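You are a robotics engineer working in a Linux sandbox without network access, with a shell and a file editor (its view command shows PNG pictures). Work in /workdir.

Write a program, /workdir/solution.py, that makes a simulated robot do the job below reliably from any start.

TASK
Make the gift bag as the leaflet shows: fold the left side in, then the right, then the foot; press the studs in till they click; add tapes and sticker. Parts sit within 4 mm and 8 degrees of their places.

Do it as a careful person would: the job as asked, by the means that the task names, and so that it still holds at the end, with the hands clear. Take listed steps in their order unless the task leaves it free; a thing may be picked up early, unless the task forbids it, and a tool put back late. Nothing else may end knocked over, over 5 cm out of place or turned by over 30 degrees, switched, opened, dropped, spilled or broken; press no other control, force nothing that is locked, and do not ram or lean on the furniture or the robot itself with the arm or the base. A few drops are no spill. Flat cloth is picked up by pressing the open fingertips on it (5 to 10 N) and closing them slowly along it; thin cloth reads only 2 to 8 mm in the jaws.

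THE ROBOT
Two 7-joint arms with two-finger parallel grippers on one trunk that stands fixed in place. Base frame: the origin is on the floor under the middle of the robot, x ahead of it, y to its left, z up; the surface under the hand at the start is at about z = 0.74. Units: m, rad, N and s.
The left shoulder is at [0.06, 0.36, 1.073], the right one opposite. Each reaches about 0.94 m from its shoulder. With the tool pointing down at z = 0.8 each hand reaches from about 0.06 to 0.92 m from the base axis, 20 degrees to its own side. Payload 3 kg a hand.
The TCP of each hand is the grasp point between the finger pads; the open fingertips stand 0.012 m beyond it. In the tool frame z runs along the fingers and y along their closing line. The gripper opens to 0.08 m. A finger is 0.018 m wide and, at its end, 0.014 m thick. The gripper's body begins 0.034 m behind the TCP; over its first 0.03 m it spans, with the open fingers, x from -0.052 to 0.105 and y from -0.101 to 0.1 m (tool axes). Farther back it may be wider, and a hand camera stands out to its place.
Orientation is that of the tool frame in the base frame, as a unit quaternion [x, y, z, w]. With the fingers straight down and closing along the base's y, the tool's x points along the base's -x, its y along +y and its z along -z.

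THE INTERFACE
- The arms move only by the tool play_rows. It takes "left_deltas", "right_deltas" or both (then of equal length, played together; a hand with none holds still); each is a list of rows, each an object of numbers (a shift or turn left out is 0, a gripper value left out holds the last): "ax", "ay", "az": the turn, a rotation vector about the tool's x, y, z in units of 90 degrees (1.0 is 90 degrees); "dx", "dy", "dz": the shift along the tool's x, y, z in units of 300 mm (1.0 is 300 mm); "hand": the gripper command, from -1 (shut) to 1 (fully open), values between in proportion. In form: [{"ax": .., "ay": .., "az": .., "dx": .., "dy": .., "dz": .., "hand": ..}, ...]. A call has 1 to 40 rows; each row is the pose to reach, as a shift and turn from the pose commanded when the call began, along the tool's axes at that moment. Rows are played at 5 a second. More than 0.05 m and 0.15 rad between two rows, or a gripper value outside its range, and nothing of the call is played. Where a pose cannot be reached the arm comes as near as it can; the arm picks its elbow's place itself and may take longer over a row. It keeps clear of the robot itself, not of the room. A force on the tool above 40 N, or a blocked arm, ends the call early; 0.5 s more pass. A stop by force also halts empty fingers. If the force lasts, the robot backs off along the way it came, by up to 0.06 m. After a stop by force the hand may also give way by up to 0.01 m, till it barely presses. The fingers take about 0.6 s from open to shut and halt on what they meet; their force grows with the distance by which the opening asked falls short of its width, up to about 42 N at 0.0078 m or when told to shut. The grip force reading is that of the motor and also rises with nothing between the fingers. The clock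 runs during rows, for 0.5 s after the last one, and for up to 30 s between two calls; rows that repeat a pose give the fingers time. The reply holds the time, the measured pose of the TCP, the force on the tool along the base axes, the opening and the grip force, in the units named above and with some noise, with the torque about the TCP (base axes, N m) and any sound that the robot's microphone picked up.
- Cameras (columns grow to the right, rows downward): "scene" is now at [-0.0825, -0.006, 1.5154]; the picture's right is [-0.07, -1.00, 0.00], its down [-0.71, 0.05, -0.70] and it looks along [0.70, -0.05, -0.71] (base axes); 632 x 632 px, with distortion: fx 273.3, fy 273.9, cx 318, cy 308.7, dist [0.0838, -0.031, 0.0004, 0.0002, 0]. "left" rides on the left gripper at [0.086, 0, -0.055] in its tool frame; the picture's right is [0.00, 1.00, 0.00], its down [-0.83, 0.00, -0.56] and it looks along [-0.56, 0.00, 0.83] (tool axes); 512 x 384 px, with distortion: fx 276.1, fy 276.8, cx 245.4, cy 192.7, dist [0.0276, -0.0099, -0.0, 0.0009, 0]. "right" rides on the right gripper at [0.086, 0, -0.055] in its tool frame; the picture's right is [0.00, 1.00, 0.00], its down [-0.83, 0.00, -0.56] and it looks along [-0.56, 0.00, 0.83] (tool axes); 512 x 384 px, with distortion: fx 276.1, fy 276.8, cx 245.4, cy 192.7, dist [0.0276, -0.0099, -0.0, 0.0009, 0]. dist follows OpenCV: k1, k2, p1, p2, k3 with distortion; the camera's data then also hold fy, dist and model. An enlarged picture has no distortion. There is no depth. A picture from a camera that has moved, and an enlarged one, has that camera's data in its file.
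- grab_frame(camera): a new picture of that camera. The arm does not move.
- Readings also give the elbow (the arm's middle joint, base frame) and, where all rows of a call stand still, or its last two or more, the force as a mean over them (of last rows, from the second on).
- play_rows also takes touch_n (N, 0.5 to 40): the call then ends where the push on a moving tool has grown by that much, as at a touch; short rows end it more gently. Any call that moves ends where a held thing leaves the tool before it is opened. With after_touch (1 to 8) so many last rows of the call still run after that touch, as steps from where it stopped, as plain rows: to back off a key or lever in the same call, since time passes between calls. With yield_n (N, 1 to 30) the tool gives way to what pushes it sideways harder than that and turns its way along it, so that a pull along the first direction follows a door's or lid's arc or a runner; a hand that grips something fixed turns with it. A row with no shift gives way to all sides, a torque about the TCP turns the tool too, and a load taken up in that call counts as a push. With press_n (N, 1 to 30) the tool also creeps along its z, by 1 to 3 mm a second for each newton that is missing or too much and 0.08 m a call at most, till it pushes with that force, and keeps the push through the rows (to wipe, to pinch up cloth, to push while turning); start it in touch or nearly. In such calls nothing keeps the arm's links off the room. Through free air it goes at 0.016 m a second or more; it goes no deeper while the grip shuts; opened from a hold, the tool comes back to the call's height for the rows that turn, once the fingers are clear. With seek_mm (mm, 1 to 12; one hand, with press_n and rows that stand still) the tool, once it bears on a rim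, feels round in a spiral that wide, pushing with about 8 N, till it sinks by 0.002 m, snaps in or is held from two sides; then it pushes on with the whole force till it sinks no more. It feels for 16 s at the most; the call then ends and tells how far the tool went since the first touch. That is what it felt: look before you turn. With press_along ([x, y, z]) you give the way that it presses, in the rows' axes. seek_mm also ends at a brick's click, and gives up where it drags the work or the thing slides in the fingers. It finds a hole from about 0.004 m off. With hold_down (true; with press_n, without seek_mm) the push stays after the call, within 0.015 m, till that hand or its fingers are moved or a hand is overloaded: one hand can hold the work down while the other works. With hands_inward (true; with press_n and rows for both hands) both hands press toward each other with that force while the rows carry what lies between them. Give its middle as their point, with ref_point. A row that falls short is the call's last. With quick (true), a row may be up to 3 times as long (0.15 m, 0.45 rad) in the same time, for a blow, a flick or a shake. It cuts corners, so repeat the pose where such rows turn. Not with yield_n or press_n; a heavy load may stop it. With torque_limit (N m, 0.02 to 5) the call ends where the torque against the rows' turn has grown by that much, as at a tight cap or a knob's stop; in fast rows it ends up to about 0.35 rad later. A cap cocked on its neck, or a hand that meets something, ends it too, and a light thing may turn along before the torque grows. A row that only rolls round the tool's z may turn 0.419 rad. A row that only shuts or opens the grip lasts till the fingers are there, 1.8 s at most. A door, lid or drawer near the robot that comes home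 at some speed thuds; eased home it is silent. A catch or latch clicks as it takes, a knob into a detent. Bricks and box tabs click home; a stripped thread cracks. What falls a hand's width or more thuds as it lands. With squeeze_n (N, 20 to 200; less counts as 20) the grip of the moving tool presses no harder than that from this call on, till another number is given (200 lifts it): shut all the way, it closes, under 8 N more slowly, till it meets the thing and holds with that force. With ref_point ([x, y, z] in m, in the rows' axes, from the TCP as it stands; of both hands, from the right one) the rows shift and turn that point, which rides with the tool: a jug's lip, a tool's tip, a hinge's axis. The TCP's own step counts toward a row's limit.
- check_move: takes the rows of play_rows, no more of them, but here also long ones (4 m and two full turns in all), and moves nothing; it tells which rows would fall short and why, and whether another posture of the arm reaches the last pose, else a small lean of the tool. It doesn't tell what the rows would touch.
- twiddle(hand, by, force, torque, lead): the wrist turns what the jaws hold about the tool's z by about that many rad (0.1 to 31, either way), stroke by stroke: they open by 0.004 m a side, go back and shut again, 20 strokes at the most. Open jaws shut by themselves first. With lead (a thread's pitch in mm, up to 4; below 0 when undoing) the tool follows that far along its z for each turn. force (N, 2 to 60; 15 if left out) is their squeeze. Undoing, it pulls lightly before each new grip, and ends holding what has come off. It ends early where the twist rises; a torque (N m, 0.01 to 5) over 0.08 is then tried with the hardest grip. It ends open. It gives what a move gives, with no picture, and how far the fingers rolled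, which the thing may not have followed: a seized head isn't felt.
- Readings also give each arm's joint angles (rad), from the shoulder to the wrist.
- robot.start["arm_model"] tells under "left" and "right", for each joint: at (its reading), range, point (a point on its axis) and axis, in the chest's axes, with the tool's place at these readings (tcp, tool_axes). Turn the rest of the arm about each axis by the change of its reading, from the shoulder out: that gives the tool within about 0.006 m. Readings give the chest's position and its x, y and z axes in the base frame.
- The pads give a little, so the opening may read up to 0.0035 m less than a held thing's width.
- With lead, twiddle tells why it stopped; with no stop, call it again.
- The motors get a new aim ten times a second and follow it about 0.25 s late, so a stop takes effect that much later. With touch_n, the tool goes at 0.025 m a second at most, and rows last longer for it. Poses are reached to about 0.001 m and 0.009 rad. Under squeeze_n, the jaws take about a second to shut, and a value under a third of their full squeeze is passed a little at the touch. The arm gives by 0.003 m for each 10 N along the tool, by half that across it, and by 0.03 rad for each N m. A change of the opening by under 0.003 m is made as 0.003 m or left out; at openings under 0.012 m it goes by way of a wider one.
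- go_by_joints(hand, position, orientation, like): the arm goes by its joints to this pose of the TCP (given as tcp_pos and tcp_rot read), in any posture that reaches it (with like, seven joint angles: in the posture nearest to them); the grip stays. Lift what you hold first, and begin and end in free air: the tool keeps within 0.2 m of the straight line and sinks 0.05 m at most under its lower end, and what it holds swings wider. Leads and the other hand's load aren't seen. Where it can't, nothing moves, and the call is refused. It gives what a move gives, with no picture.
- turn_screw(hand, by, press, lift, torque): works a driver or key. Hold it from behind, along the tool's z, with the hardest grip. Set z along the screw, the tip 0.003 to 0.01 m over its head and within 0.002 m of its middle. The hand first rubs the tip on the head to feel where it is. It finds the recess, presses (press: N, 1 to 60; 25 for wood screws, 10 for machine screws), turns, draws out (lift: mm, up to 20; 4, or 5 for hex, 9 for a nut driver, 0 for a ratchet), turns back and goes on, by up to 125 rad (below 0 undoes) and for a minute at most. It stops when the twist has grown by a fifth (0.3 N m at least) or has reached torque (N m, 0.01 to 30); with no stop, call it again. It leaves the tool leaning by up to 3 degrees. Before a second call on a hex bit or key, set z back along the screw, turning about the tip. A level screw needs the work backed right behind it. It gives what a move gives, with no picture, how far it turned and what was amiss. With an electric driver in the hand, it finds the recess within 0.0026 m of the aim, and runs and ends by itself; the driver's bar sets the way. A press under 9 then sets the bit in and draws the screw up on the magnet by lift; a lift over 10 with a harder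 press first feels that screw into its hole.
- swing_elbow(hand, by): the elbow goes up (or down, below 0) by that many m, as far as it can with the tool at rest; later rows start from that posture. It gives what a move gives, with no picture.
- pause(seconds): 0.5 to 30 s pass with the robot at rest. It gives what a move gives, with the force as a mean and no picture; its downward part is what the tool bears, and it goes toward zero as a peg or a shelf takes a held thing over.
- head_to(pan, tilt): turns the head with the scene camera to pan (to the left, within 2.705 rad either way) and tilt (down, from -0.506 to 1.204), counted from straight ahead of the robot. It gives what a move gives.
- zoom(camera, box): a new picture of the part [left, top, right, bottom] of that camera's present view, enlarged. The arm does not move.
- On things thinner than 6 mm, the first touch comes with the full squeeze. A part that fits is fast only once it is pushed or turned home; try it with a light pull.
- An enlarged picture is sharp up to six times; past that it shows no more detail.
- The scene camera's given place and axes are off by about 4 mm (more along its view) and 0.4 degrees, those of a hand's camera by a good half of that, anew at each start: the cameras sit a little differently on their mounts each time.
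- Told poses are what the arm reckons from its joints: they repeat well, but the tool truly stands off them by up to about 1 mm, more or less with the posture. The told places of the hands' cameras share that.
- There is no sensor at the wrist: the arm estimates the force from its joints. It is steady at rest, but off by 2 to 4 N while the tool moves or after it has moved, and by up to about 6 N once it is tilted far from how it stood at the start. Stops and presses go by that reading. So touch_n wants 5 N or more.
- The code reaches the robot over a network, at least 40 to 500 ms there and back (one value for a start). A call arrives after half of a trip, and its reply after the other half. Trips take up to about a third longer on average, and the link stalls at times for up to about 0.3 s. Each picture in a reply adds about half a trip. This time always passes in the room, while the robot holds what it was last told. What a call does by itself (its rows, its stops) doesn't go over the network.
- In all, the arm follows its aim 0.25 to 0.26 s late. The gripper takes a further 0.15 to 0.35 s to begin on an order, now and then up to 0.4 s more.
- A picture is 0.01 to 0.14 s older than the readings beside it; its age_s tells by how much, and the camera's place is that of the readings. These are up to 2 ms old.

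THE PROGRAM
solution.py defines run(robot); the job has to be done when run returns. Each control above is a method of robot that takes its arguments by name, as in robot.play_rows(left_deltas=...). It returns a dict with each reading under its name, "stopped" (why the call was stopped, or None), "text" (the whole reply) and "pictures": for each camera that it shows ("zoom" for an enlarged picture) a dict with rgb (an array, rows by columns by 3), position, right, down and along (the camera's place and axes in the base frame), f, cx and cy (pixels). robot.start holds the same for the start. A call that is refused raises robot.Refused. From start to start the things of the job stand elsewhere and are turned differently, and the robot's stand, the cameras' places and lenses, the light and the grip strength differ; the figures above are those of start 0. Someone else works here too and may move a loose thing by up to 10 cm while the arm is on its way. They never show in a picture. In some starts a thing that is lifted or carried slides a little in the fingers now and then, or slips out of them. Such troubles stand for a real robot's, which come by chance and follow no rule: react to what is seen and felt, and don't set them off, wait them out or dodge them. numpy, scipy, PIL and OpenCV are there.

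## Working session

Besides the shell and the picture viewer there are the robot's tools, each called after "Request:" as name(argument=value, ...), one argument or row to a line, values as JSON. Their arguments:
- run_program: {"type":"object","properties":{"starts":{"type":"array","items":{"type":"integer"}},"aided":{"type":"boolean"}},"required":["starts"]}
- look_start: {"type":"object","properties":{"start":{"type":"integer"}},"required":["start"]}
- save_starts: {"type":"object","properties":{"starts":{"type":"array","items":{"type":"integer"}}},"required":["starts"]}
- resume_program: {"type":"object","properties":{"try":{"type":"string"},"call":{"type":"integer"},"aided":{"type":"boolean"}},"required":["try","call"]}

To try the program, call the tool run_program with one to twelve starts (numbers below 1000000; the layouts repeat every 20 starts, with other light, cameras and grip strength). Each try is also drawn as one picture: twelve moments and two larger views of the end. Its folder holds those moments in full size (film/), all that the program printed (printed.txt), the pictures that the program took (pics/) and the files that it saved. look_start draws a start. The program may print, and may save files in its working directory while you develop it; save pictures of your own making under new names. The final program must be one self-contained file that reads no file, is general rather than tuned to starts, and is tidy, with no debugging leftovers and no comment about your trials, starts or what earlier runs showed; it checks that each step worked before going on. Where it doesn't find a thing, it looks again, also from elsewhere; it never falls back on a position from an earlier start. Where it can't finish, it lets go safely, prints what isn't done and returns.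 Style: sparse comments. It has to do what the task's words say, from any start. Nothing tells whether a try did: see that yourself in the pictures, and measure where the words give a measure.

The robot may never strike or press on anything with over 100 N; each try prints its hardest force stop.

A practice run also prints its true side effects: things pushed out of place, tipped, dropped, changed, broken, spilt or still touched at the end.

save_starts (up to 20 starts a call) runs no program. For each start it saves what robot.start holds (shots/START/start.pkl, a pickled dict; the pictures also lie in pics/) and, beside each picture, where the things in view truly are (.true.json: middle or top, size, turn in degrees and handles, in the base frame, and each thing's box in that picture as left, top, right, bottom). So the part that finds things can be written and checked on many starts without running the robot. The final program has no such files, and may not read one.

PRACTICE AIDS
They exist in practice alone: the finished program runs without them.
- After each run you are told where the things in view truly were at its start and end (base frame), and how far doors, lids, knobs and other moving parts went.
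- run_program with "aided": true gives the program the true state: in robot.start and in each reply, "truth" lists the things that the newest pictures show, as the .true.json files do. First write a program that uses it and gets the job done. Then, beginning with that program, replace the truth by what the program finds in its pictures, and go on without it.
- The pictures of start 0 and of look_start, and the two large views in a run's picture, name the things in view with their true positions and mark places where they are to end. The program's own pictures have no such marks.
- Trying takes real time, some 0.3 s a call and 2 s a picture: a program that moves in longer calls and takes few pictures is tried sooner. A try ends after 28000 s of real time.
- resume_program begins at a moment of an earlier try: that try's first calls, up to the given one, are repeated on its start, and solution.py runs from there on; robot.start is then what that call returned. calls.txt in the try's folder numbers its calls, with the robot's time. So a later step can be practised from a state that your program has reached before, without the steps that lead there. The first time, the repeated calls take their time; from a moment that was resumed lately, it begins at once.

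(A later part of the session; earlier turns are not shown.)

```bash
cd /workdir && cat src/10_math.py src/20_view.py src/30_sheet.py
```

```text
"""Gift bag: fold the three flaps, press in the studs, add the tapes and the sticker."""
from functools import cached_property
from itertools import product

import cv2
import numpy as np
from scipy.spatial.transform import Rotation

X, Y, Z = np.eye(3)
NO_POINTS = np.zeros((0, 3))
rad, deg = np.radians, np.degrees

TABLE_Z = 0.74
WORK_AREA = np.array(list(product((0.22, 0.98), (-0.56, 0.52), [TABLE_Z])))

# The bag's frame: u to the right, v from the foot to the mouth.
HALF_U, HALF_V = 0.08, 0.11
SIDE, FOOT, FOOT_TAPER = 0.092, 0.04, 0.006
LEFT_FLAP, RIGHT_FLAP, FOOT_FLAP = range(3)
FLAP_NAMES = ("left side", "right side", "foot")
HINGE_RISE = (0.0003, 0.001, 0.002)
OPEN_ANGLES = rad([20.0, 20.0, 32.0])
STUD_PLACES = ((0.0, -0.09), (-0.055, -0.09), (0.055, -0.09))
# Name, colour, length, width and place along v.
LABELS = (("first tape", "white", 0.06, 0.019, -0.035), ("second tape", "white", 0.06, 0.019, 0.08),
          ("sticker", "purple", 0.052, 0.03, 0.023))


class Trouble(Exception):
    """A step can't go on as planned."""


def unit(v):
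    return np.asarray(v, float) / (np.linalg.norm(v) + 1e-12)


def turn(vector):
    return Rotation.from_rotvec(vector).as_matrix()


def heading(angle):
    return np.array([np.cos(angle), np.sin(angle), 0.0])


def azimuth(v):
    return np.arctan2(v[1], v[0])


def apart(a, b):
    """The level distance between two points."""
    return np.hypot(*(a - b)[:2])


def wrap(angle, centre=0.0):
    return centre + (angle - centre + np.pi) % (2 * np.pi) - np.pi


def ramp(x, low, high):
    return np.clip((x - low) / (high - low), 0.0, 1.0)


def nth(items, k):
    return items[min(k, len(items) - 1)]


def disc(size):
    return cv2.getStructuringElement(cv2.MORPH_ELLIPSE, (size, size))


def blobs(mask, least=1):
    """The pixels (column, row) of each connected patch, largest first."""
    count, labels, stats, _ = cv2.connectedComponentsWithStats(mask.astype(np.uint8))
    order = sorted(range(1, count), key=lambda k: -stats[k, 4])
    return [np.argwhere(labels == k)[:, ::-1].astype(float) for k in order if stats[k, 4] >= least]


def depth_in(polygon, points):
    """How far each point lies inside a convex polygon."""
    polygon = np.asarray(polygon)[:, :2]
    edges = np.roll(polygon, -1, axis=0) - polygon
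    normals = np.c_[-edges[:, 1], edges[:, 0]] / (np.linalg.norm(edges, axis=1, keepdims=True) + 1e-12)
    if np.sum(normals * (polygon.mean(0) - polygon)) < 0:
        normals = -normals
    return (np.asarray(points)[..., :2] @ normals.T - np.sum(normals * polygon, axis=1)).min(-1)


def crossing(eyes, points, guess):
    """Where the lines from the eyes through the points meet; near the guess where they leave it open."""
    across = [np.eye(3) - np.outer(ray, ray) for ray in map(unit, np.subtract(points, eyes))] + [0.01 * np.eye(3)]
    return np.linalg.solve(sum(across), sum(a @ point for a, point in zip(across, [*points, guess])))


def square(centre, half):
    return centre + half * np.vstack([X, Y, -X, -Y])


def solve(misses, x, width, rounds=5):
    """Robust least squares. Misses and unknowns come in units of their spread; misses beyond `width` count little."""
    for _ in range(rounds):
        miss = misses(x)
        slopes = np.array([misses(x + 1e-3 * step) - miss for step in np.eye(len(x))]) / 1e-3
        weighted = slopes / (1 + (miss / width) ** 2) ** 1.5
        x = x - np.linalg.solve(weighted @ slopes.T + np.eye(len(x)), weighted @ miss + x)
    return x


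class Pose:
    """A place with three axes (columns). Adding a vector shifts it."""

    def __init__(self, at, axes):
        self.at, self.axes = np.array(at, float), np.array(axes, float)

    def __add__(self, shift):
        return Pose(self.at + shift, self.axes)

    def world(self, points):
        return self.at + np.asarray(points) @ self.axes.T

    def local(self, points):
        return (points - self.at) @ self.axes

    def turn_to(self, other):
        return Rotation.from_matrix(self.axes.T @ other.axes).as_rotvec()


class Box:
    """A box between two corners in the axes of a pose."""

    def __init__(self, pose, low, high):
        self.pose, self.low, self.high = pose, np.minimum(low, high), np.maximum(low, high)

    def points(self, spacing=1.0):
        counts = np.ceil((self.high - self.low) / spacing).astype(int) + 1
        lattice = np.array(list(product(*map(np.linspace, self.low, self.high, counts))))
        return self.pose.world(lattice[np.any(np.isclose(lattice, self.low) | np.isclose(lattice, self.high), axis=1)])

    def gap(self, cloud):
        """The distance to the nearest point of a cloud; below zero where that lies inside."""
        beyond = np.abs(self.pose.local(cloud) - (self.high + self.low) / 2) - (self.high - self.low) / 2
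        return (np.linalg.norm(np.maximum(beyond, 0), axis=1) + np.minimum(beyond.max(1), 0)).min(initial=1.0)

    def blocks(self, eye, points, margin=0.0):
        """Which points it hides from an eye."""
        start, rays = self.pose.local(eye), (points - eye) @ self.pose.axes + 1e-12
        ends = np.sort([(self.low - margin - start) / rays, (self.high + margin - start) / rays], axis=0)
        return np.maximum(ends[0].max(-1), 0.0) < np.minimum(ends[1].min(-1), 1.0)


def clearance(boxes, cloud):
    return min(box.gap(cloud) for box in boxes)


# ---------------------------------------------------------------- pictures

def chroma(rgb):
    """Greenness and warmth; neither changes in a shadow."""
    r, g, b = np.moveaxis(np.log(rgb + 5.0), -1, 0)
    return np.stack([g - (r + b) / 2, (r - b) / 2], -1)


class View:
    """A picture with its camera. Colours are told relative to the table's, as likenesses from 0 to 1."""

    def __init__(self, picture, camera, mount, tint=None):
        self.camera = camera
        self.rgb = np.asarray(picture["rgb"], np.float32)
        self.told = Pose(picture["position"], np.c_[picture["right"], picture["down"], picture["along"]])
        self.focal = np.array([picture["f"], picture.get("fy", picture["f"])])
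        self.centre = np.array([picture["cx"], picture["cy"]]) - 0.5
        self.dist = np.asarray(picture.get("dist", np.zeros(5)), float)
        self.set_mount(mount)
        smooth = cv2.GaussianBlur(self.rgb, (0, 0), 0.7)
        colour, value = chroma(smooth), smooth.max(-1)
        self.tint, level = self._table_colour(colour[::3, ::3], value[::3, ::3], tint)
        self.green, self.warm = np.moveaxis(colour - self.tint, -1, 0).astype(np.float32)
        self.light = (value / level).astype(np.float32)
        self.hidden = np.zeros(value.shape, bool)

    @staticmethod
    def _table_colour(colour, value, tint):
        colour, value = colour[value > 40], value[value > 40]
        if tint is None:
            greenish = colour[(colour[:, 0] > 0.13) & (colour[:, 0] < 0.32) & (np.abs(colour[:, 1]) < 0.3)]
            tint = np.median(greenish, axis=0) if len(greenish) else np.array([0.2, 0.0])
        for _ in range(3):
            near = np.linalg.norm(colour - tint, axis=1) < 0.05
            if near.sum() <= 0.03 * len(near):
                return tint, 0.6 * np.percentile(value, 80) if len(value) else 100.0
            tint = np.median(colour[near], axis=0)
        return tint, np.median(value[near])

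    @cached_property
    def foreign(self):
        return ramp(np.hypot(np.minimum(self.green, 0.6 * self.green), 1.2 * self.warm), 0.06, 0.13)

    @cached_property
    def paper(self):
        return self.foreign * ramp(self.light, 0.3, 0.5)

    @cached_property
    def vivid(self):
        vivid = self.paper * ramp(np.hypot(self.green + 0.16, self.warm - 0.03), 0.15, 0.25)
        return cv2.morphologyEx(vivid, cv2.MORPH_CLOSE, disc(3))

    @cached_property
    def white(self):
        return np.maximum(self.foreign - self.vivid, 0) * ramp(self.light, 0.6, 0.9)

    @cached_property
    def purple(self):
        return ramp(-self.green, 0.25, 0.4) * ramp(0.1 * -self.green - self.warm, 0.0, 0.08)

    @cached_property
    def strip(self):
        """White, purple or a blend of the two, in any light."""
        blend = ramp(-self.green, 0.16, 0.8)
        off = np.hypot(self.green + 0.16 + 0.64 * blend, self.warm - 0.04 + 0.28 * blend)
        return cv2.morphologyEx(1 - ramp(off, 0.13, 0.21), cv2.MORPH_OPEN, disc(5))

    @cached_property
    def wood(self):
        return ramp(self.warm, 0.12, 0.2) * ramp(0.2 - np.abs(self.green + 0.04), 0.0, 0.06)

    @cached_property
    def gold(self):
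        return ramp(self.warm + 0.3 * self.green, 0.4, 0.56) * ramp(self.light, 0.15, 0.3)

    def set_mount(self, mount):
        self.eye = Pose(self.told.world(mount[:3]), self.told.axes @ turn(mount[3:]))

    def project(self, points):
        q = self.eye.local(points)
        x, y = np.clip(np.moveaxis(q[..., :2] / np.maximum(q[..., 2:], 1e-3), -1, 0), -1.7, 1.7)
        k1, k2, p1, p2, k3 = self.dist
        r2 = np.minimum(x * x + y * y, 2.9)
        gain = 1 + r2 * (k1 + r2 * (k2 + r2 * k3))
        return self.centre + self.focal * np.stack([x * gain + 2 * p1 * x * y + p2 * (r2 + 2 * x * x),
                                                    y * gain + 2 * p2 * x * y + p1 * (r2 + 2 * y * y)], -1)

    def rays(self, pixels):
        flat = ((np.reshape(pixels, (-1, 1, 2)) - self.centre) / self.focal).astype(np.float64)
        flat = cv2.undistortPoints(flat, np.eye(3), self.dist)[:, 0]
        return np.c_[flat, np.ones(len(flat))] @ self.eye.axes.T

    def meet(self, rays, z):
        """Where rays from the camera meet a level."""
        return self.eye.at + rays * ((z - self.eye.at[2]) / np.minimum(rays[:, 2:], -1e-3))

    def scale(self, point):
        """Pixels to the metre at a point."""
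        return self.focal[0] / max(self.eye.local(point)[2], 1e-3)

    def shows(self, pixels, margin=3):
        size = np.array(self.hidden.shape[::-1]) - 1
        columns, rows = np.clip(np.round(pixels), 0, size).astype(int).T
        return np.all((pixels >= margin) & (pixels <= size - margin), axis=-1) & ~self.hidden[rows, columns]

    @staticmethod
    def sample(image, pixels):
        pixels = pixels.astype(np.float32)
        return cv2.remap(image.astype(np.float32), pixels[..., 0], pixels[..., 1], cv2.INTER_LINEAR)

    def cover(self, solids, grow=0):
        """The pixels that convex solids, each given by points, cover."""
        mask = np.zeros(self.hidden.shape, np.uint8)
        for points in solids:
            points = points[self.eye.local(points)[:, 2] > 0.02]
            if len(points) > 2:
                cv2.fillConvexPoly(mask, cv2.convexHull(np.round(self.project(points) * 8).astype(np.int32)), 1, shift=3)
        return cv2.dilate(mask, disc(2 * grow + 1)) > 0

    def normals(self, points, ahead, middles):
        """The pixels of points on outlines, and the normals there that lead away from the middles."""
        pixels = self.project(points)
        normals = (self.project(ahead) - pixels)[:, ::-1] * (1, -1)
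        normals /= np.linalg.norm(normals, axis=1, keepdims=True) + 1e-9
        return pixels, normals * np.where(np.sum(normals * (pixels - self.project(middles)), axis=1) < 0, -1, 1)[:, None]

    def edges(self, likeness, pixels, normals, reach):
        """Seeks along each outward normal for where `likeness` ends. Gives the spots and which were found."""
        steps = np.arange(-2 * int(reach) - 8, 2 * int(reach) + 9) / 2
        lines = pixels[:, None] + normals[:, None] * steps[:, None]
        sideways = normals[:, None, ::-1] * (1, -1)
        like = sum(self.sample(likeness, lines + k * sideways) for k in (-1, 0, 1)) / 3
        rgb = sum(self.sample(self.rgb, lines + k * sideways) ** 2.2 for k in (-1, 0, 1)) / 3e3
        n = len(steps) - 16
        contrast = sum(like[:, k:k + n] - like[:, 16 - k:16 - k + n] for k in range(7)) / 7
        best = np.argmax(contrast - 0.15 * np.abs(steps[8:-8]) / reach, axis=1)
        rows = np.arange(len(pixels))
        window = rgb[rows[:, None], best[:, None] + np.arange(17)]
        step = window[:, 13:].mean(1) - window[:, :4].mean(1)
        slope = np.maximum(np.einsum("nkc,nc->nk", np.diff(window[:, 2:15], axis=1), step), 0) ** 2 + 1e-6
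        offset = steps[best + 8] + slope @ (np.arange(12) - 5.5) / slope.sum(1) / 2
        found = pixels + normals * offset[:, None]
        return found, (contrast[rows, best] > 0.55) & (np.abs(offset) < reach)

    def match(self, likeness, solids, centre, yaws, span, cell):
        """Slides the silhouette of some solids over the level of `centre`. Gives (score, place, yaw), best first."""
        shadows = [[(self.meet(centre + points @ turn(Z * yaw).T - self.eye.at, centre[2]) - centre)[:, :2] / cell
                    for points in solids] for yaw in yaws]
        half, slide = int(max(np.abs(part).max() for shadow in shadows for part in shadow)) + 6, int(span / cell)
        steps = np.arange(-half - slide, half + slide + 1) * cell
        pixels = self.project(centre + X * steps[None, :, None] + Y * steps[:, None, None])
        like, fits = self.sample(likeness * ~self.hidden, pixels), self.sample((2 * likeness - 1) * ~self.hidden, pixels)
        found = []
        for yaw, shadow in zip(yaws, shadows):
            inner = np.zeros((2 * half + 1,) * 2, np.uint8)
            for part in shadow:
                cv2.fillConvexPoly(inner, cv2.convexHull(np.round((part + half) * 8).astype(np.int32)), 1, shift=3)
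            outer, rim = cv2.dilate(inner, disc(9)) - inner, inner - cv2.erode(inner, disc(9))
            scores = (cv2.matchTemplate(fits, np.float32(inner / inner.sum() + rim / rim.sum()) / 2, cv2.TM_CCORR)
                      - cv2.matchTemplate(like, np.float32(outer / outer.sum()), cv2.TM_CCORR))
            _, score, _, spot = cv2.minMaxLoc(scores)
            found.append((score, centre + np.r_[np.array(spot) - slide, 0] * cell, yaw))
        return sorted(found, key=lambda item: -item[0])

    def find(self, likeness, solids, centre, yaw, span, swing, cell):
        """Matches coarsely, then finely. Gives the score and the pose."""
        for coarse in (3, 1):
            step = np.clip(1.5 * coarse * cell / np.abs(np.vstack(solids)[:, :2]).max(), 0.01, 0.15)
            yaws = yaw + step * np.arange(-round(swing / step), round(swing / step) + 1)
            score, centre, yaw = self.match(likeness, solids, centre, yaws, span, coarse * cell)[0]
            span, swing = 16 * cell, 2 * step
        return score, Pose(centre, turn(Z * yaw))


# ---------------------------------------------------------------- the sheet

class Sheet:
    """The panel's middle (top face), its yaw and the three flaps' angles."""

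    PANEL = np.array([(-HALF_U, -HALF_V), (HALF_U, -HALF_V), (HALF_U, HALF_V), (-HALF_U, HALF_V)])
    WING = np.array([(0, 0.0023 - HALF_V), (SIDE, 0.0023 - HALF_V), (SIDE, HALF_V), (0, HALF_V)])
    TAPERED = np.array([(0, -HALF_U), (FOOT, FOOT_TAPER - HALF_U), (FOOT, HALF_U - FOOT_TAPER), (0, HALF_U)])
    OUTLINES = (WING * (1, -1), WING, TAPERED, PANEL)

    def __init__(self, state):
        self.state = np.array(state, float)
        self.centre, self.yaw, self.angles = self.state[:3], self.state[3], self.state[4:]
        self.u, self.v = heading(self.yaw), heading(self.yaw + np.pi / 2)

    def at(self, u, v, height=0.0):
        return self.centre + self.u * u + self.v * v + Z * height

    def local(self, points):
        return (points - self.centre) @ np.c_[self.u, self.v, Z]

    def moved(self, centre, yaw):
        return Sheet(np.r_[centre, yaw, self.angles])

    def bent(self, flap, angle):
        state = self.state.copy()
        state[4 + flap] = angle
        return Sheet(state)

    def hinge(self, flap):
        """The middle of a flap's fold line and the level direction in which the open flap points."""
        out = (-self.u, self.u, -self.v)[flap]
        return self.centre + out * (HALF_V if flap == FOOT_FLAP else HALF_U) + Z * HINGE_RISE[flap], out

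    def frames(self):
        """Origin and axes of the left, right and foot flap and of the panel; the last axis leaves the inner face."""
        frames = []
        for flap, angle in enumerate(self.angles):
            origin, out = self.hinge(flap)
            normal = Z * np.cos(angle) - out * np.sin(angle)
            frames.append([origin - HINGE_RISE[flap] * normal, out * np.cos(angle) + Z * np.sin(angle),
                           (-out[1], out[0], 0.0), normal])
        return np.array(frames + [[self.centre, self.u, self.v, Z]])

    def points(self, faces, spots):
        frames = self.frames()[faces]
        return frames[..., 0, :] + frames[..., 1, :] * spots[..., :1] + frames[..., 2, :] * spots[..., 1:]

    def faces(self):
        return [self.points(k, outline) for k, outline in enumerate(self.OUTLINES)]

    def boxes(self):
        return [Box(Pose(frame[0], frame[1:].T), np.r_[outline.min(0), 0], np.r_[outline.max(0), 0])
                for frame, outline in zip(self.frames(), self.OUTLINES)]

    def agreement(self, view):
        """The area (m2) in which the view shows the pale inside or the vivid print as this state would."""
        faces, frames = self.faces(), self.frames()
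        gain = np.zeros(view.hidden.shape, np.float32)
        for k in (3, 0, 1, 2):
            inner = (view.eye.at - frames[k, 0]) @ frames[k, 3] > 0
            mask = view.cover([faces[k]]) & ~view.hidden
            gain[mask] = 2 * view.paper[mask] - view.vivid[mask] - 1 if inner else 2 * view.vivid[mask] - 1
        return gain.sum() / view.scale(self.centre) ** 2

    def outline(self, view, reach):
        """Finds the silhouette in a view: faces, spots on them, normals and pixels, and how many were sought."""
        faces, spots, ahead = [], [], []
        for k, corners in enumerate(self.OUTLINES):
            for a, b in zip(corners, np.roll(corners, -1, axis=0)):
                for s in np.arange(0.004, np.linalg.norm(b - a) - 0.003, 0.004):
                    faces.append(k)
                    spots.append(a + unit(b - a) * s)
                    ahead.append(a + unit(b - a) * (s + 0.001))
        faces, spots, corners = np.array(faces), np.array(spots), np.array(self.faces())
        pixels, normals = view.normals(self.points(faces, spots), self.points(faces, np.array(ahead)), corners.mean(1)[faces])
        scale = view.scale(self.centre)
        keep = view.shows(pixels, 6) & view.shows(pixels + 3 * normals, 3)
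        for polygon, gap in product(view.project(corners), (0.3, 2.0, 2.0 + 0.003 * scale)):
            keep &= depth_in(polygon, pixels + normals * gap) < 0
        faces, spots, pixels, normals = faces[keep], spots[keep], pixels[keep], normals[keep]
        if not keep.any():
            return faces, spots, normals, pixels, 0
        found, good = view.edges(view.paper, pixels, normals, max(reach * scale, 2.5))
        good &= view.shows(found, 5)
        return faces[good], spots[good], normals[good], found[good], len(good)


def outline_misses(view, sheet, marks, shift=0.0):
    faces, spots, normals, found, _ = marks
    return np.sum((view.project(sheet.points(faces, spots) + shift) - found) * normals, axis=1) / view.scale(sheet.centre)


def fit_sheet(views, sheet, reaches=(0.012, 0.005, 0.0025)):
    """Fits the sheet's silhouette to the views. Gives the sheet and the share of its outline that was seen."""
    prior, scaled = sheet.state, np.zeros(7)
    slack = np.r_[0.01, 0.01, 0.0001, 0.1, 0.06, 0.06, 0.08]

    def misses(scaled):
        return np.concatenate([outline_misses(view, Sheet(prior + scaled * slack), mark) for view, mark in zip(views, marks)])

    for reach in reaches:
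        marks = [Sheet(prior + scaled * slack).outline(view, reach) for view in views]
        if sum(len(mark[0]) for mark in marks) < 15:
            return sheet, 0.0
        scaled = solve(lambda x: misses(x) / 0.0015, scaled, reach / 0.006)
    state = prior + scaled * slack
    state[4:] = np.clip(state[4:], 0.0, np.pi)
    return Sheet(state), np.sum(np.abs(misses(scaled)) < 0.0013) / sum(mark[4] for mark in marks)


def read_angle(views, sheet, flap):
    """The sheet with that flap at the angle which the views agree with best."""
    trials = [sheet.bent(flap, angle) for angle in rad(np.r_[10:130:10, 130:181:4])]
    return max(trials, key=lambda trial: sum(trial.agreement(view) for view in views))


def foot_angle(views, sheet):
    """The angle at which two views show the same print on the foot's outer face, or None."""
    spots = np.array(list(product(np.linspace(0.012, FOOT - 0.003, 14), np.linspace(-0.07, 0.07, 80))))

    def likeness(angle):
        points = sheet.bent(FOOT_FLAP, angle).points(FOOT_FLAP, spots)
        prints = [view.sample(np.dstack([view.green, view.warm]), view.project(points)[None])[0] for view in views]
        return unit((prints[0] - prints[0].mean(0)).ravel()) @ unit((prints[1] - prints[1].mean(0)).ravel())

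    angle = max(rad(np.arange(80, 181, 2)), key=likeness)
    return angle if likeness(angle) > 0.6 else None


def find_sheet(view, guesses, span, swing):
    """Looks for the sheet round some guesses. Gives it with the share of its outline that was seen."""
    found = []
    for guess in guesses:
        solids = guess.moved(np.zeros(3), 0.0).faces()
        matches = view.match(view.paper, solids, guess.centre, guess.yaw + np.arange(-swing, swing + 0.01, 0.08), span, 0.005)
        _, centre, yaw = matches[0]
        _, centre, yaw = view.match(view.paper, solids, centre, yaw + np.linspace(-0.09, 0.09, 7), 0.03, 0.003)[0]
        found.append(fit_sheet([view], guess.moved(centre, yaw)))
    return max(found, key=lambda item: item[0].agreement(view) + 0.01 * item[1])


# ---------------------------------------------------------------- the cameras' seats

CAMERA = Pose((0.086, 0, -0.055), np.c_[(0, 1, 0), (-0.8265, 0, -0.5629), (-0.5629, 0, 0.8265)])
HAND_SLACK = (0.002, 0.002, 0.003, 0.004, 0.004, 0.004)
HEAD_SLACK = (0.004, 0.004, 0.012, 0.007, 0.007, 0.007)
# Edges of a wide open finger's pad that its camera sees, in the tool's axes.
PAD_EDGES = np.array([[(8.32, 41.53, 9.13), (8.7, 49.73, 8.97)], [(8.7, 49.73, 8.97), (8.99, 49.63, -7.98)],
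                      [(8.03, 47.64, -7.51), (-8.09, 48.13, -7.05)], [(-8.09, 48.13, -7.05), (-8.33, 41.06, -6.68)]]) / 1000


def pad_marks(view, reach):
    """Points on the finger pads' outlines, with their normals and the pixels where they were found."""
    edges = view.told.world(CAMERA.local(np.stack([PAD_EDGES, PAD_EDGES * (1, -1, 1)])))
    starts, ends = edges[:, :, :1], edges[:, :, 1:]
    points = (starts + (ends - starts) * np.linspace(0.22, 0.78, 5)[:, None]).reshape(-1, 3)
    middles = np.repeat(edges.mean((1, 2)), 20, axis=0)
    pixels, normals = view.normals(points, np.repeat(ends.reshape(-1, 3), 5, axis=0), middles)
    level = np.median(view.sample(view.light, view.project(0.7 * middles + 0.3 * points)[None]))
    found, good = view.edges(1 - ramp(view.light / max(level, 0.02), 1.3, 1.7), pixels, normals, reach)
    return points[good], normals[good], found[good]


def fit_mounts(views, sheet):
    """Finds how each camera sits, from the sheet's outline and the open fingers. Gives mounts, sheet and shares."""
    cameras = sorted({view.camera for view in views})
    slack = np.concatenate([(0.01, 0.01, 0.003, 0.1, 0.06, 0.06, 0.08)] + [np.full(3 * len(views), 0.0005)]
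                           + [HEAD_SLACK if name == "scene" else HAND_SLACK for name in cameras])

    def apply(scaled):
        x = scaled * slack
        mounts = dict(zip(cameras, x[7 + 3 * len(views):].reshape(-1, 6)))
        for view in views:
            view.set_mount(mounts[view.camera])
        return mounts, Sheet(sheet.state + x[:7]), x[7:7 + 3 * len(views)].reshape(-1, 3)

    def misses(scaled):
        _, trial, shifts = apply(scaled)
        return np.concatenate(
            [outline_misses(view, trial, mark, shift) / 0.0009 for view, mark, shift in zip(views, marks, shifts)]
            + [np.sum((view.project(points) - found) * normals, axis=1) / 0.7 for view, (points, normals, found) in pads])

    scaled = np.zeros(len(slack))
    for reach, pad_reach, width in ((0.016, 0, 6.0), (0.007, 0, 2.0), (0.004, 9, 4.0), (0.003, 3, 1.0)):
        _, fitted, _ = apply(scaled)
        marks = [fitted.outline(view, reach) for view in views]
        pads = [(view, pad_marks(view, pad_reach)) for view in views if pad_reach and view.camera != "scene"]
        scaled = solve(misses, scaled, width, 3)
    mounts, fitted, shifts = apply(scaled)
    shares = [np.sum(np.abs(outline_misses(view, fitted, mark, shift)) < 0.0013) / max(mark[4], 1)
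              for view, mark, shift in zip(views, marks, shifts)]
    return mounts, fitted, shares
```

```bash
cd /workdir && cat src/35_parts.py src/40_arm.py
```

```text
# ---------------------------------------------------------------- the other things on the table

RACK_TOP = 0.045
RESTING_TILTS = rad([0, 33, -33, 92, -92, 180])
# Colour, and the box in the thing's own axes: tilt, low corner and high corner.
FIXTURES = {"leaflet": ("foreign", rad(-30), (-0.21, 0, 0), (0.21, 0, 0.305)),
            "stud holder": ("wood", 0.0, (-0.018, -0.07, 0), (0.018, 0.07, 0.016)),
            "tape holder": ("foreign", 0.0, (-0.025, -0.095, 0), (0.025, 0.095, RACK_TOP))}


def find_fixture(view, name, table_z, last=None):
    """The thing's box, or None. It is sought near its last place if it has one."""
    colour, tilt, low, high = FIXTURES[name]
    solid = Box(Pose(np.zeros(3), turn(X * tilt)), low, high).points()
    centre, span = (WORK_AREA.mean(0), 0.6) if last is None else (last.pose.at, 0.14)
    centre, yaw, swing = np.r_[centre[:2], table_z], -np.pi / 2, np.pi / 2
    for _ in range(2):
        score, pose = view.find(getattr(view, colour), [solid], centre, yaw, span, swing, 0.002)
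        centre, yaw, span, swing = pose.at, wrap(azimuth(pose.axes[:, 0]), -np.pi / 2), 0.05, 0.3
    return Box(Pose(centre, pose.axes @ turn(X * tilt)), low, high) if score > 0.08 else None


def find_table(view, table_z):
    """The outline of the table's top, as far as it is in view."""
    bare = ((view.foreign < 0.4) & (view.light > 0.45) & ~view.hidden).astype(np.uint8)
    patches = blobs(cv2.morphologyEx(bare, cv2.MORPH_OPEN, disc(9)), 1500)
    if not patches:
        raise Trouble("the table isn't in view")
    hull = cv2.convexHull(np.vstack([patch for patch in patches if len(patch) > 0.2 * len(patches[0])]).astype(np.float32))
    outline = view.meet(view.rays(cv2.approxPolyDP(hull, 2.0, True)[:, 0]), table_z)
    # The near edge's face has the top's colour.
    return outline + X * 0.012 * (outline[:, :1] < outline[:, 0].min() + 0.08)


def label_corners(label):
    _, _, length, width, _ = label
    return np.array(list(product((-length / 2, length / 2), (-width / 2, width / 2), [0.0])))


def find_label(view, label, centre, yaw, span, cell):
    """Looks for a tape or the sticker lying level. Gives the score and its pose."""
    return view.find(getattr(view, label[1]), [label_corners(label)], centre, yaw, span, 0.25, cell)


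class Stud:
    """The middle of a stud's head, and its axis from the pin to the top."""

    PROFILE = np.array([(0.9, -9.0), (1.6, -8.0), (6.8, -5.0), (7.0, -4.5), (7.0, 2.5), (6.5, 3.7), (5.2, 4.5), (0, 5.0)]) / 1000

    def __init__(self, centre, axis=Z):
        self.centre, self.axis = np.array(centre, float), unit(axis)
        self.tilt = np.arccos(np.clip(self.axis[2], -1, 1))

    def extent(self, directions):
        """How far it reaches from the head's middle in each direction."""
        along = (directions @ self.axis)[..., None]
        return (self.PROFILE[:, 0] * np.sqrt(np.maximum(1 - along ** 2, 0)) + self.PROFILE[:, 1] * along).max(-1)

    def points(self):
        return self.centre + 0.007 * np.array([heading(a) + Z * h for a in np.arange(8) * np.pi / 4 for h in (-0.7, 0.7)])


def gold_patches(view, level, least):
    """Patches of gold that cover at least that share of a stud, each with its place on a level."""
    found = []
    for patch in blobs(cv2.morphologyEx((view.gold > 0.5).astype(np.uint8) * ~view.hidden, cv2.MORPH_CLOSE, disc(3)), 6):
        place = view.meet(view.rays(patch.mean(0)), level)[0]
        if least < len(patch) / (np.pi * (0.007 * view.scale(place)) ** 2) < 4:
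            found.append((place, patch))
    return found


def stud_outline(view, near, screens):
    """The normals of planes through the camera that graze a stud, save where one of the boxes screens it."""
    patches = [item for item in gold_patches(view, near[2], 0.3) if apart(item[0], near) < 0.02]
    if not patches:
        return NO_POINTS
    place, patch = min(patches, key=lambda item: apart(item[0], near))
    ways = np.array([heading(a)[:2] for a in np.arange(48) * np.pi / 24])
    steps = np.linspace(-0.001, 0.003, 41) * view.scale(place)
    lines = patch[np.argmax(patch @ ways.T, axis=0)][:, None] + ways[:, None] * steps[:, None]
    # Its wall mirrors the table, so the edge lies where the last of the yellow fades.
    yellow = view.sample(view.warm + 0.6 * view.green, lines)
    yellow = yellow - yellow[:, -6:].mean(1, keepdims=True) > 0.17
    rim = lines[np.arange(len(ways)), len(steps) - 1 - np.argmax(yellow[:, ::-1], axis=1)]
    rays = view.rays(rim)
    good = yellow.any(1) & view.shows(lines[:, -1])
    for box in screens:
        good &= ~box.blocks(view.eye.at, view.eye.at + rays * (view.eye.local(place)[2] - 0.006), 0.0015)
    planes = np.cross(view.rays(rim + ways[:, ::-1] * (-1, 1)), rays)[good]
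    return planes / np.linalg.norm(planes, axis=1, keepdims=True)


def streak(view, point):
    """The depth of the darkest thin upright line near a point."""
    scale = view.scale(point)
    grey = cv2.GaussianBlur(np.log(view.rgb[..., 0] + view.rgb[..., 1] + 30), (0, 0), 0.0003 * scale)
    spots = np.array([spot for spot in product(np.linspace(-0.003, 0.003, 31), repeat=2) if np.hypot(*spot) < 0.003])
    left, middle, right = (view.sample(grey, view.project(point) + (spots + (side, 0)) * scale) for side in (-0.0008, 0, 0.0008))
    return np.max(left + right - 2 * middle)


def fit_stud(views, near, screens):
    """Fits a stud to its silhouettes in close views from different sides. Gives it, or None."""
    outlines = [stud_outline(view, near, screens) for view in views]
    counts = [len(outline) for outline in outlines]
    if sorted(counts)[-2] < 24:
        return None
    normals = np.vstack(outlines)
    eyes = np.repeat([view.eye.at for view in views], counts, axis=0)
    sights = np.repeat([view.eye.axes[:, :2] for view in views], counts, axis=0)

    def stud(x, axes):
        return Stud(near + 0.02 * x[:3], axes @ (x[3], x[4], 0.5))

    def misses(x, axes):
        # The last numbers let each silhouette slide a little in its picture.
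        trial, slides = stud(x, axes), 0.0005 * np.repeat(x[5:].reshape(-1, 2), counts, axis=0)
        centres = trial.centre + np.einsum("nij,nj->ni", sights, slides)
        overlap = np.sum(normals * (centres - eyes), axis=1) + trial.extent(normals)
        return overlap / np.where(overlap > 0, 0.0005, 0.00025)

    fits = []
    for tilt, way in [(0, 0), (np.pi, 0)] + list(product(rad([35, 90, 135]), np.arange(6) * np.pi / 3)):
        axes, x = turn(heading(way) * tilt), np.zeros(5 + 2 * len(views))
        for width in (100.0, 1.5):
            x = solve(lambda x: misses(x, axes), x, width, 4)
        unlikely = 0.15 * ramp(np.abs(RESTING_TILTS - stud(x, axes).tilt).min(), rad(10), rad(20))
        fits.append(((np.sum(np.minimum(misses(x, axes) ** 2, 4)) + x[5:] @ x[5:]) / len(normals) + unlikely, stud(x, axes)))
    misfit, best = min(fits, key=lambda fit: fit[0])
    if abs(best.axis[2]) > 0.7:
        # On end, the outline is nearly the same both ways up; only a pin shows dark edges on the top.
        top = best.centre + 0.005 * np.sign(best.axis[2]) * best.axis
        inverted = np.mean([streak(view, top) for view, count in zip(views, counts) if count >= 24]) > 0.35
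        fits = [fit for fit in fits if fit[1].axis[2] * (-1 if inverted else 1) > 0.7]
        misfit, best = min(fits, key=lambda fit: fit[0], default=(9.0, None))
    return best if misfit < 1.2 else None


# ---------------------------------------------------------------- the robot

TIP = 0.012
WIDE = 0.08
REST_JOINTS = (0.1, -0.59, -0.38, 2.52, -0.22, 1.18, -0.13)


def pointing(yaw=0.0, pitch=0.0, roll=0.0):
    """Tool axes with the fingers down. At no yaw the camera is on the robot's side; pitch raises it."""
    return turn(Z * yaw) @ np.diag([-1.0, 1.0, -1.0]) @ turn(Y * pitch) @ turn(X * roll)


def placing(point, axes, target):
    """The pose that brings a point of the tool to a target."""
    return Pose(target - axes @ np.asarray(point, float), axes)


def hand_boxes(pose, width):
    """The fingers (the first four boxes), the body, the camera and the wrist."""
    fingers = [((-half, side * width / 2, near), (half, side * (width / 2 + thick), far)) for side in (-1, 1)
               for half, thick, near, far in ((0.009, 0.014, -0.012, TIP), (0.011, 0.027, -0.034, -0.012))]
    body = [((-0.033, -0.102, -0.11), (0.033, 0.102, -0.034)), ((-0.052, -0.102, -0.11), (0.0, 0.102, -0.044)),
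            ((0.0, -0.035, -0.11), (0.106, 0.035, -0.034)), ((-0.06, -0.06, -0.26), (0.06, 0.06, -0.11))]
    return [Box(pose, low, high) for low, high in fingers + body]


def surface(boxes, spacing=0.012):
    return np.vstack([box.points(spacing) for box in boxes])


def between(start, way, step):
    """Poses along straight legs, at most `step` apart."""
    poses = []
    for a, b in zip([start] + way, way):
        twist = a.turn_to(b)
        count = int(max(np.linalg.norm(b.at - a.at) / step, np.linalg.norm(twist) / min(0.14, 20 * step)) + 0.999) or 1
        poses += [Pose(a.at + (b.at - a.at) * k / count, a.axes @ turn(twist * k / count)) for k in range(1, count + 1)]
    return poses


class Arm:
    def __init__(self, rig, side, sign):
        self.rig, self.side, self.sign = rig, side, sign
        self.shoulder = np.array([0.06, 0.36 * sign, 1.073])
        self.rest = Pose((0.42, 0.48 * sign, 1.1), pointing())
        self.aim = self.pose

    def read(self, name):
        return self.rig.readings[f"{self.side}_{name}"]

    @property
    def pose(self):
        return Pose(self.read("tcp_pos"), Rotation.from_quat(self.read("tcp_rot")).as_matrix())

    @property
    def width(self):
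        return self.read("width")

    @property
    def load(self):
        return self.read("contact_force")[2]

    def links(self):
        """Points round the upper arm and round the forearm."""
        ball = 0.085 * np.array([unit(corner) for corner in product((-1, 0, 1), repeat=3)])
        joints = self.shoulder, np.array(self.read("elbow")), self.pose.world(-0.207 * Z)
        return [np.vstack([a + ball, b + ball]) for a, b in zip(joints, joints[1:])]

    def settle(self):
        """Brings the elbow of a resting arm back over its shoulder, out of the head's view."""
        if np.abs(np.subtract(self.read("joint angles"), REST_JOINTS)).max() > 0.45:
            self.rig.call("go_by_joints", hand=self.side, position=self.rest.at.tolist(),
                          orientation=Rotation.from_matrix(self.rest.axes).as_quat().tolist(), like=list(REST_JOINTS))
            self.aim = self.pose

    def yaw(self, pose):
        """The hand's turn about the vertical, within the range that its wrist has."""
        _, _, z, w = Rotation.from_matrix(pose.axes @ pointing().T).as_quat()
        return wrap(2 * np.arctan2(z, w), -1.22 * self.sign)

    def span(self, pose):
        x, y, z = pose.local(self.shoulder)
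        return np.hypot(np.hypot(x, y) - 0.088, z + 0.207)

    def slack(self, pose):
        """How far the wrist is from the limits of its reach; from the near one, also with the hand lifted."""
        return min(0.715 - self.span(pose), self.span(pose) - 0.185, self.span(pose + Z * 0.1) - 0.185)

    def can_turn(self, pose):
        return -3.45 < self.sign * (self.yaw(pose) - azimuth(pose.world(-0.207 * Z) - self.shoulder)) < 1.9

    def row(self, pose, width):
        numbers = np.r_[self.aim.local(pose.at) / 0.3, self.aim.turn_to(pose) / (np.pi / 2)]
        row = dict(zip(("dx", "dy", "dz", "ax", "ay", "az"), numbers.tolist()))
        return row if width is None else {**row, "hand": float(2 * width / WIDE - 1)}

    def move(self, *way, step=0.045, width=None, **options):
        self.rig.play({self: list(way)}, step, {self: width}, **options)

    def grip(self, width):
        self.move(self.aim, width=width)

    def lift(self, back=Z):
        self.move(self.aim + back * 0.015, self.aim + back * 0.05, step=0.012)

    def press(self, touch, force):
        """Comes down to a pose in which the tool just touches, and bears on it with about that force."""
        self.move(self.aim + Z * (touch.at[2] + 0.005 - self.aim.at[2]), step=0.012)
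        idle, depth = self.load, 0.0
        self.move(touch + Z * 0.001, step=0.002)
        while self.load - idle < force - 2.0:
            if depth > 0.018:
                raise Trouble("the hand finds nothing to press on")
            depth += max(0.0002 * (force - max(self.load - idle, 0.0)), 0.0008)
            self.move(touch + Z * -depth, step=0.002)

    def route(self, goal, cloud, low):
        """A way to a pose that keeps over the obstacles, and at least at height `low`."""
        start, yaws = self.aim, (self.yaw(self.aim), self.yaw(goal))
        if apart(start.at, goal.at) < 0.02 and np.linalg.norm(start.turn_to(goal)) < 0.2:
            return [goal]

        def room(poses):
            return min(clearance(hand_boxes(pose, self.width), cloud) for pose in poses)

        wanted = min(0.025, room([start, goal]) - 0.002)
        for top in low + np.array([0.0, 0.05, 0.1, 0.17, 0.27]):
            way = [pose + Z * max(top - pose.at[2], 0.0) for pose in (start, goal)]
            if abs(yaws[1] - yaws[0]) > 2.0:
                middle = Pose((way[0].at + way[1].at) / 2, pointing(np.mean(yaws)))
                way.insert(1, middle)
            if room(between(way[0], way[1:], 0.03)) >= wanted:
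                break
        return way + [goal]


class Rig:
    """The robot's calls, with the latest readings and how the cameras sit."""

    def __init__(self, robot):
        self.robot, self.readings, self.clicks = robot, robot.start, 0
        self.arms = self.left, self.right = Arm(self, "left", 1), Arm(self, "right", -1)
        self.mounts = {camera: np.zeros(6) for camera in ("left", "right", "scene")}
        self.tints, self.gaze = {}, None
        self.lenses = {camera: View(robot.start["pictures"][camera], camera, np.zeros(6)) for camera in self.mounts}

    def call(self, name, **arguments):
        try:
            reply = getattr(self.robot, name)(**arguments)
        except self.robot.Refused as refusal:
            raise Trouble(f"{name} was refused: {refusal}") from None
        if "left_tcp_pos" in reply:
            self.readings = reply
        self.clicks += any(line.startswith("heard") and ("snap" in line or "click" in line) for line in reply["text"].splitlines())
        return reply

    def play(self, ways, step, widths, **options):
        """Moves hands along their ways. A hand's width is one for all rows, or one for each."""
        tracks = {arm: between(arm.aim, way, step) for arm, way in ways.items()}
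        length = max(map(len, tracks.values()))
        for first in range(0, length, 40):
            numbers = range(first, min(first + 40, length))
            rows = {f"{arm.side}_deltas": [arm.row(nth(track, k), nth(np.atleast_1d(widths.get(arm)), k)) for k in numbers]
                    for arm, track in tracks.items()}
            stopped = self.call("play_rows", **rows, **options)["stopped"]
            for arm, track in tracks.items():
                arm.aim = arm.pose if stopped else nth(track, numbers[-1])
            if stopped:
                raise Trouble(f"the move stopped ({stopped})")

    def travel(self, goals, cloud, low, widths):
        """Takes hands through free air and checks that they got there."""
        for limit in (0.0015, 0.004, 0.004, 0.004):
            self.play({arm: arm.route(goal, cloud, low) for arm, goal in goals.items()}, 0.045, widths)
            goals = {arm: goal for arm, goal in goals.items()
                     if np.linalg.norm(arm.pose.at - goal.at) + 0.08 * np.linalg.norm(arm.pose.turn_to(goal)) > limit + 0.001}
            if not goals:
                return
            for arm in goals:
                arm.aim = arm.pose
        raise Trouble("a hand doesn't get to its place")

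    def turn_head(self, gaze):
        if gaze != self.gaze:
            self.call("head_to", pan=gaze[0], tilt=gaze[1])
            self.gaze, self.lenses["scene"] = gaze, self.picture("scene")

    def picture(self, camera, around=None):
        """A new view, enlarged round some points if they are given. What the arms cover is hidden in it."""
        if around is None:
            picture = self.call("grab_frame", camera=camera)["pictures"][camera]
        else:
            lens = self.lenses[camera]
            if camera != "scene":
                around = lens.told.world(CAMERA.local(getattr(self, camera).pose.local(around)))
            pixels, size = lens.project(around), np.array(lens.hidden.shape[::-1])
            half = size * np.clip(np.max(np.ptp(pixels, axis=0) / size), 0.17, 0.99) / 2
            middle = np.clip((pixels.min(0) + pixels.max(0)) / 2, half, size - half)
            picture = self.call("zoom", camera=camera, box=np.r_[middle - half, middle + half].astype(int).tolist())["pictures"]["zoom"]
        view = View(picture, camera, self.mounts[camera], self.tints.get(camera))
        self.tints.setdefault(camera, view.tint)
        boxes = [box for arm in self.arms for box in hand_boxes(arm.pose, arm.width)[:4 if arm.side == camera else None]]
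        links = [link for arm in self.arms if arm.side != camera for link in arm.links()]
        view.hidden = view.cover([box.points(0.04) for box in boxes] + links, 4)
        return view
```

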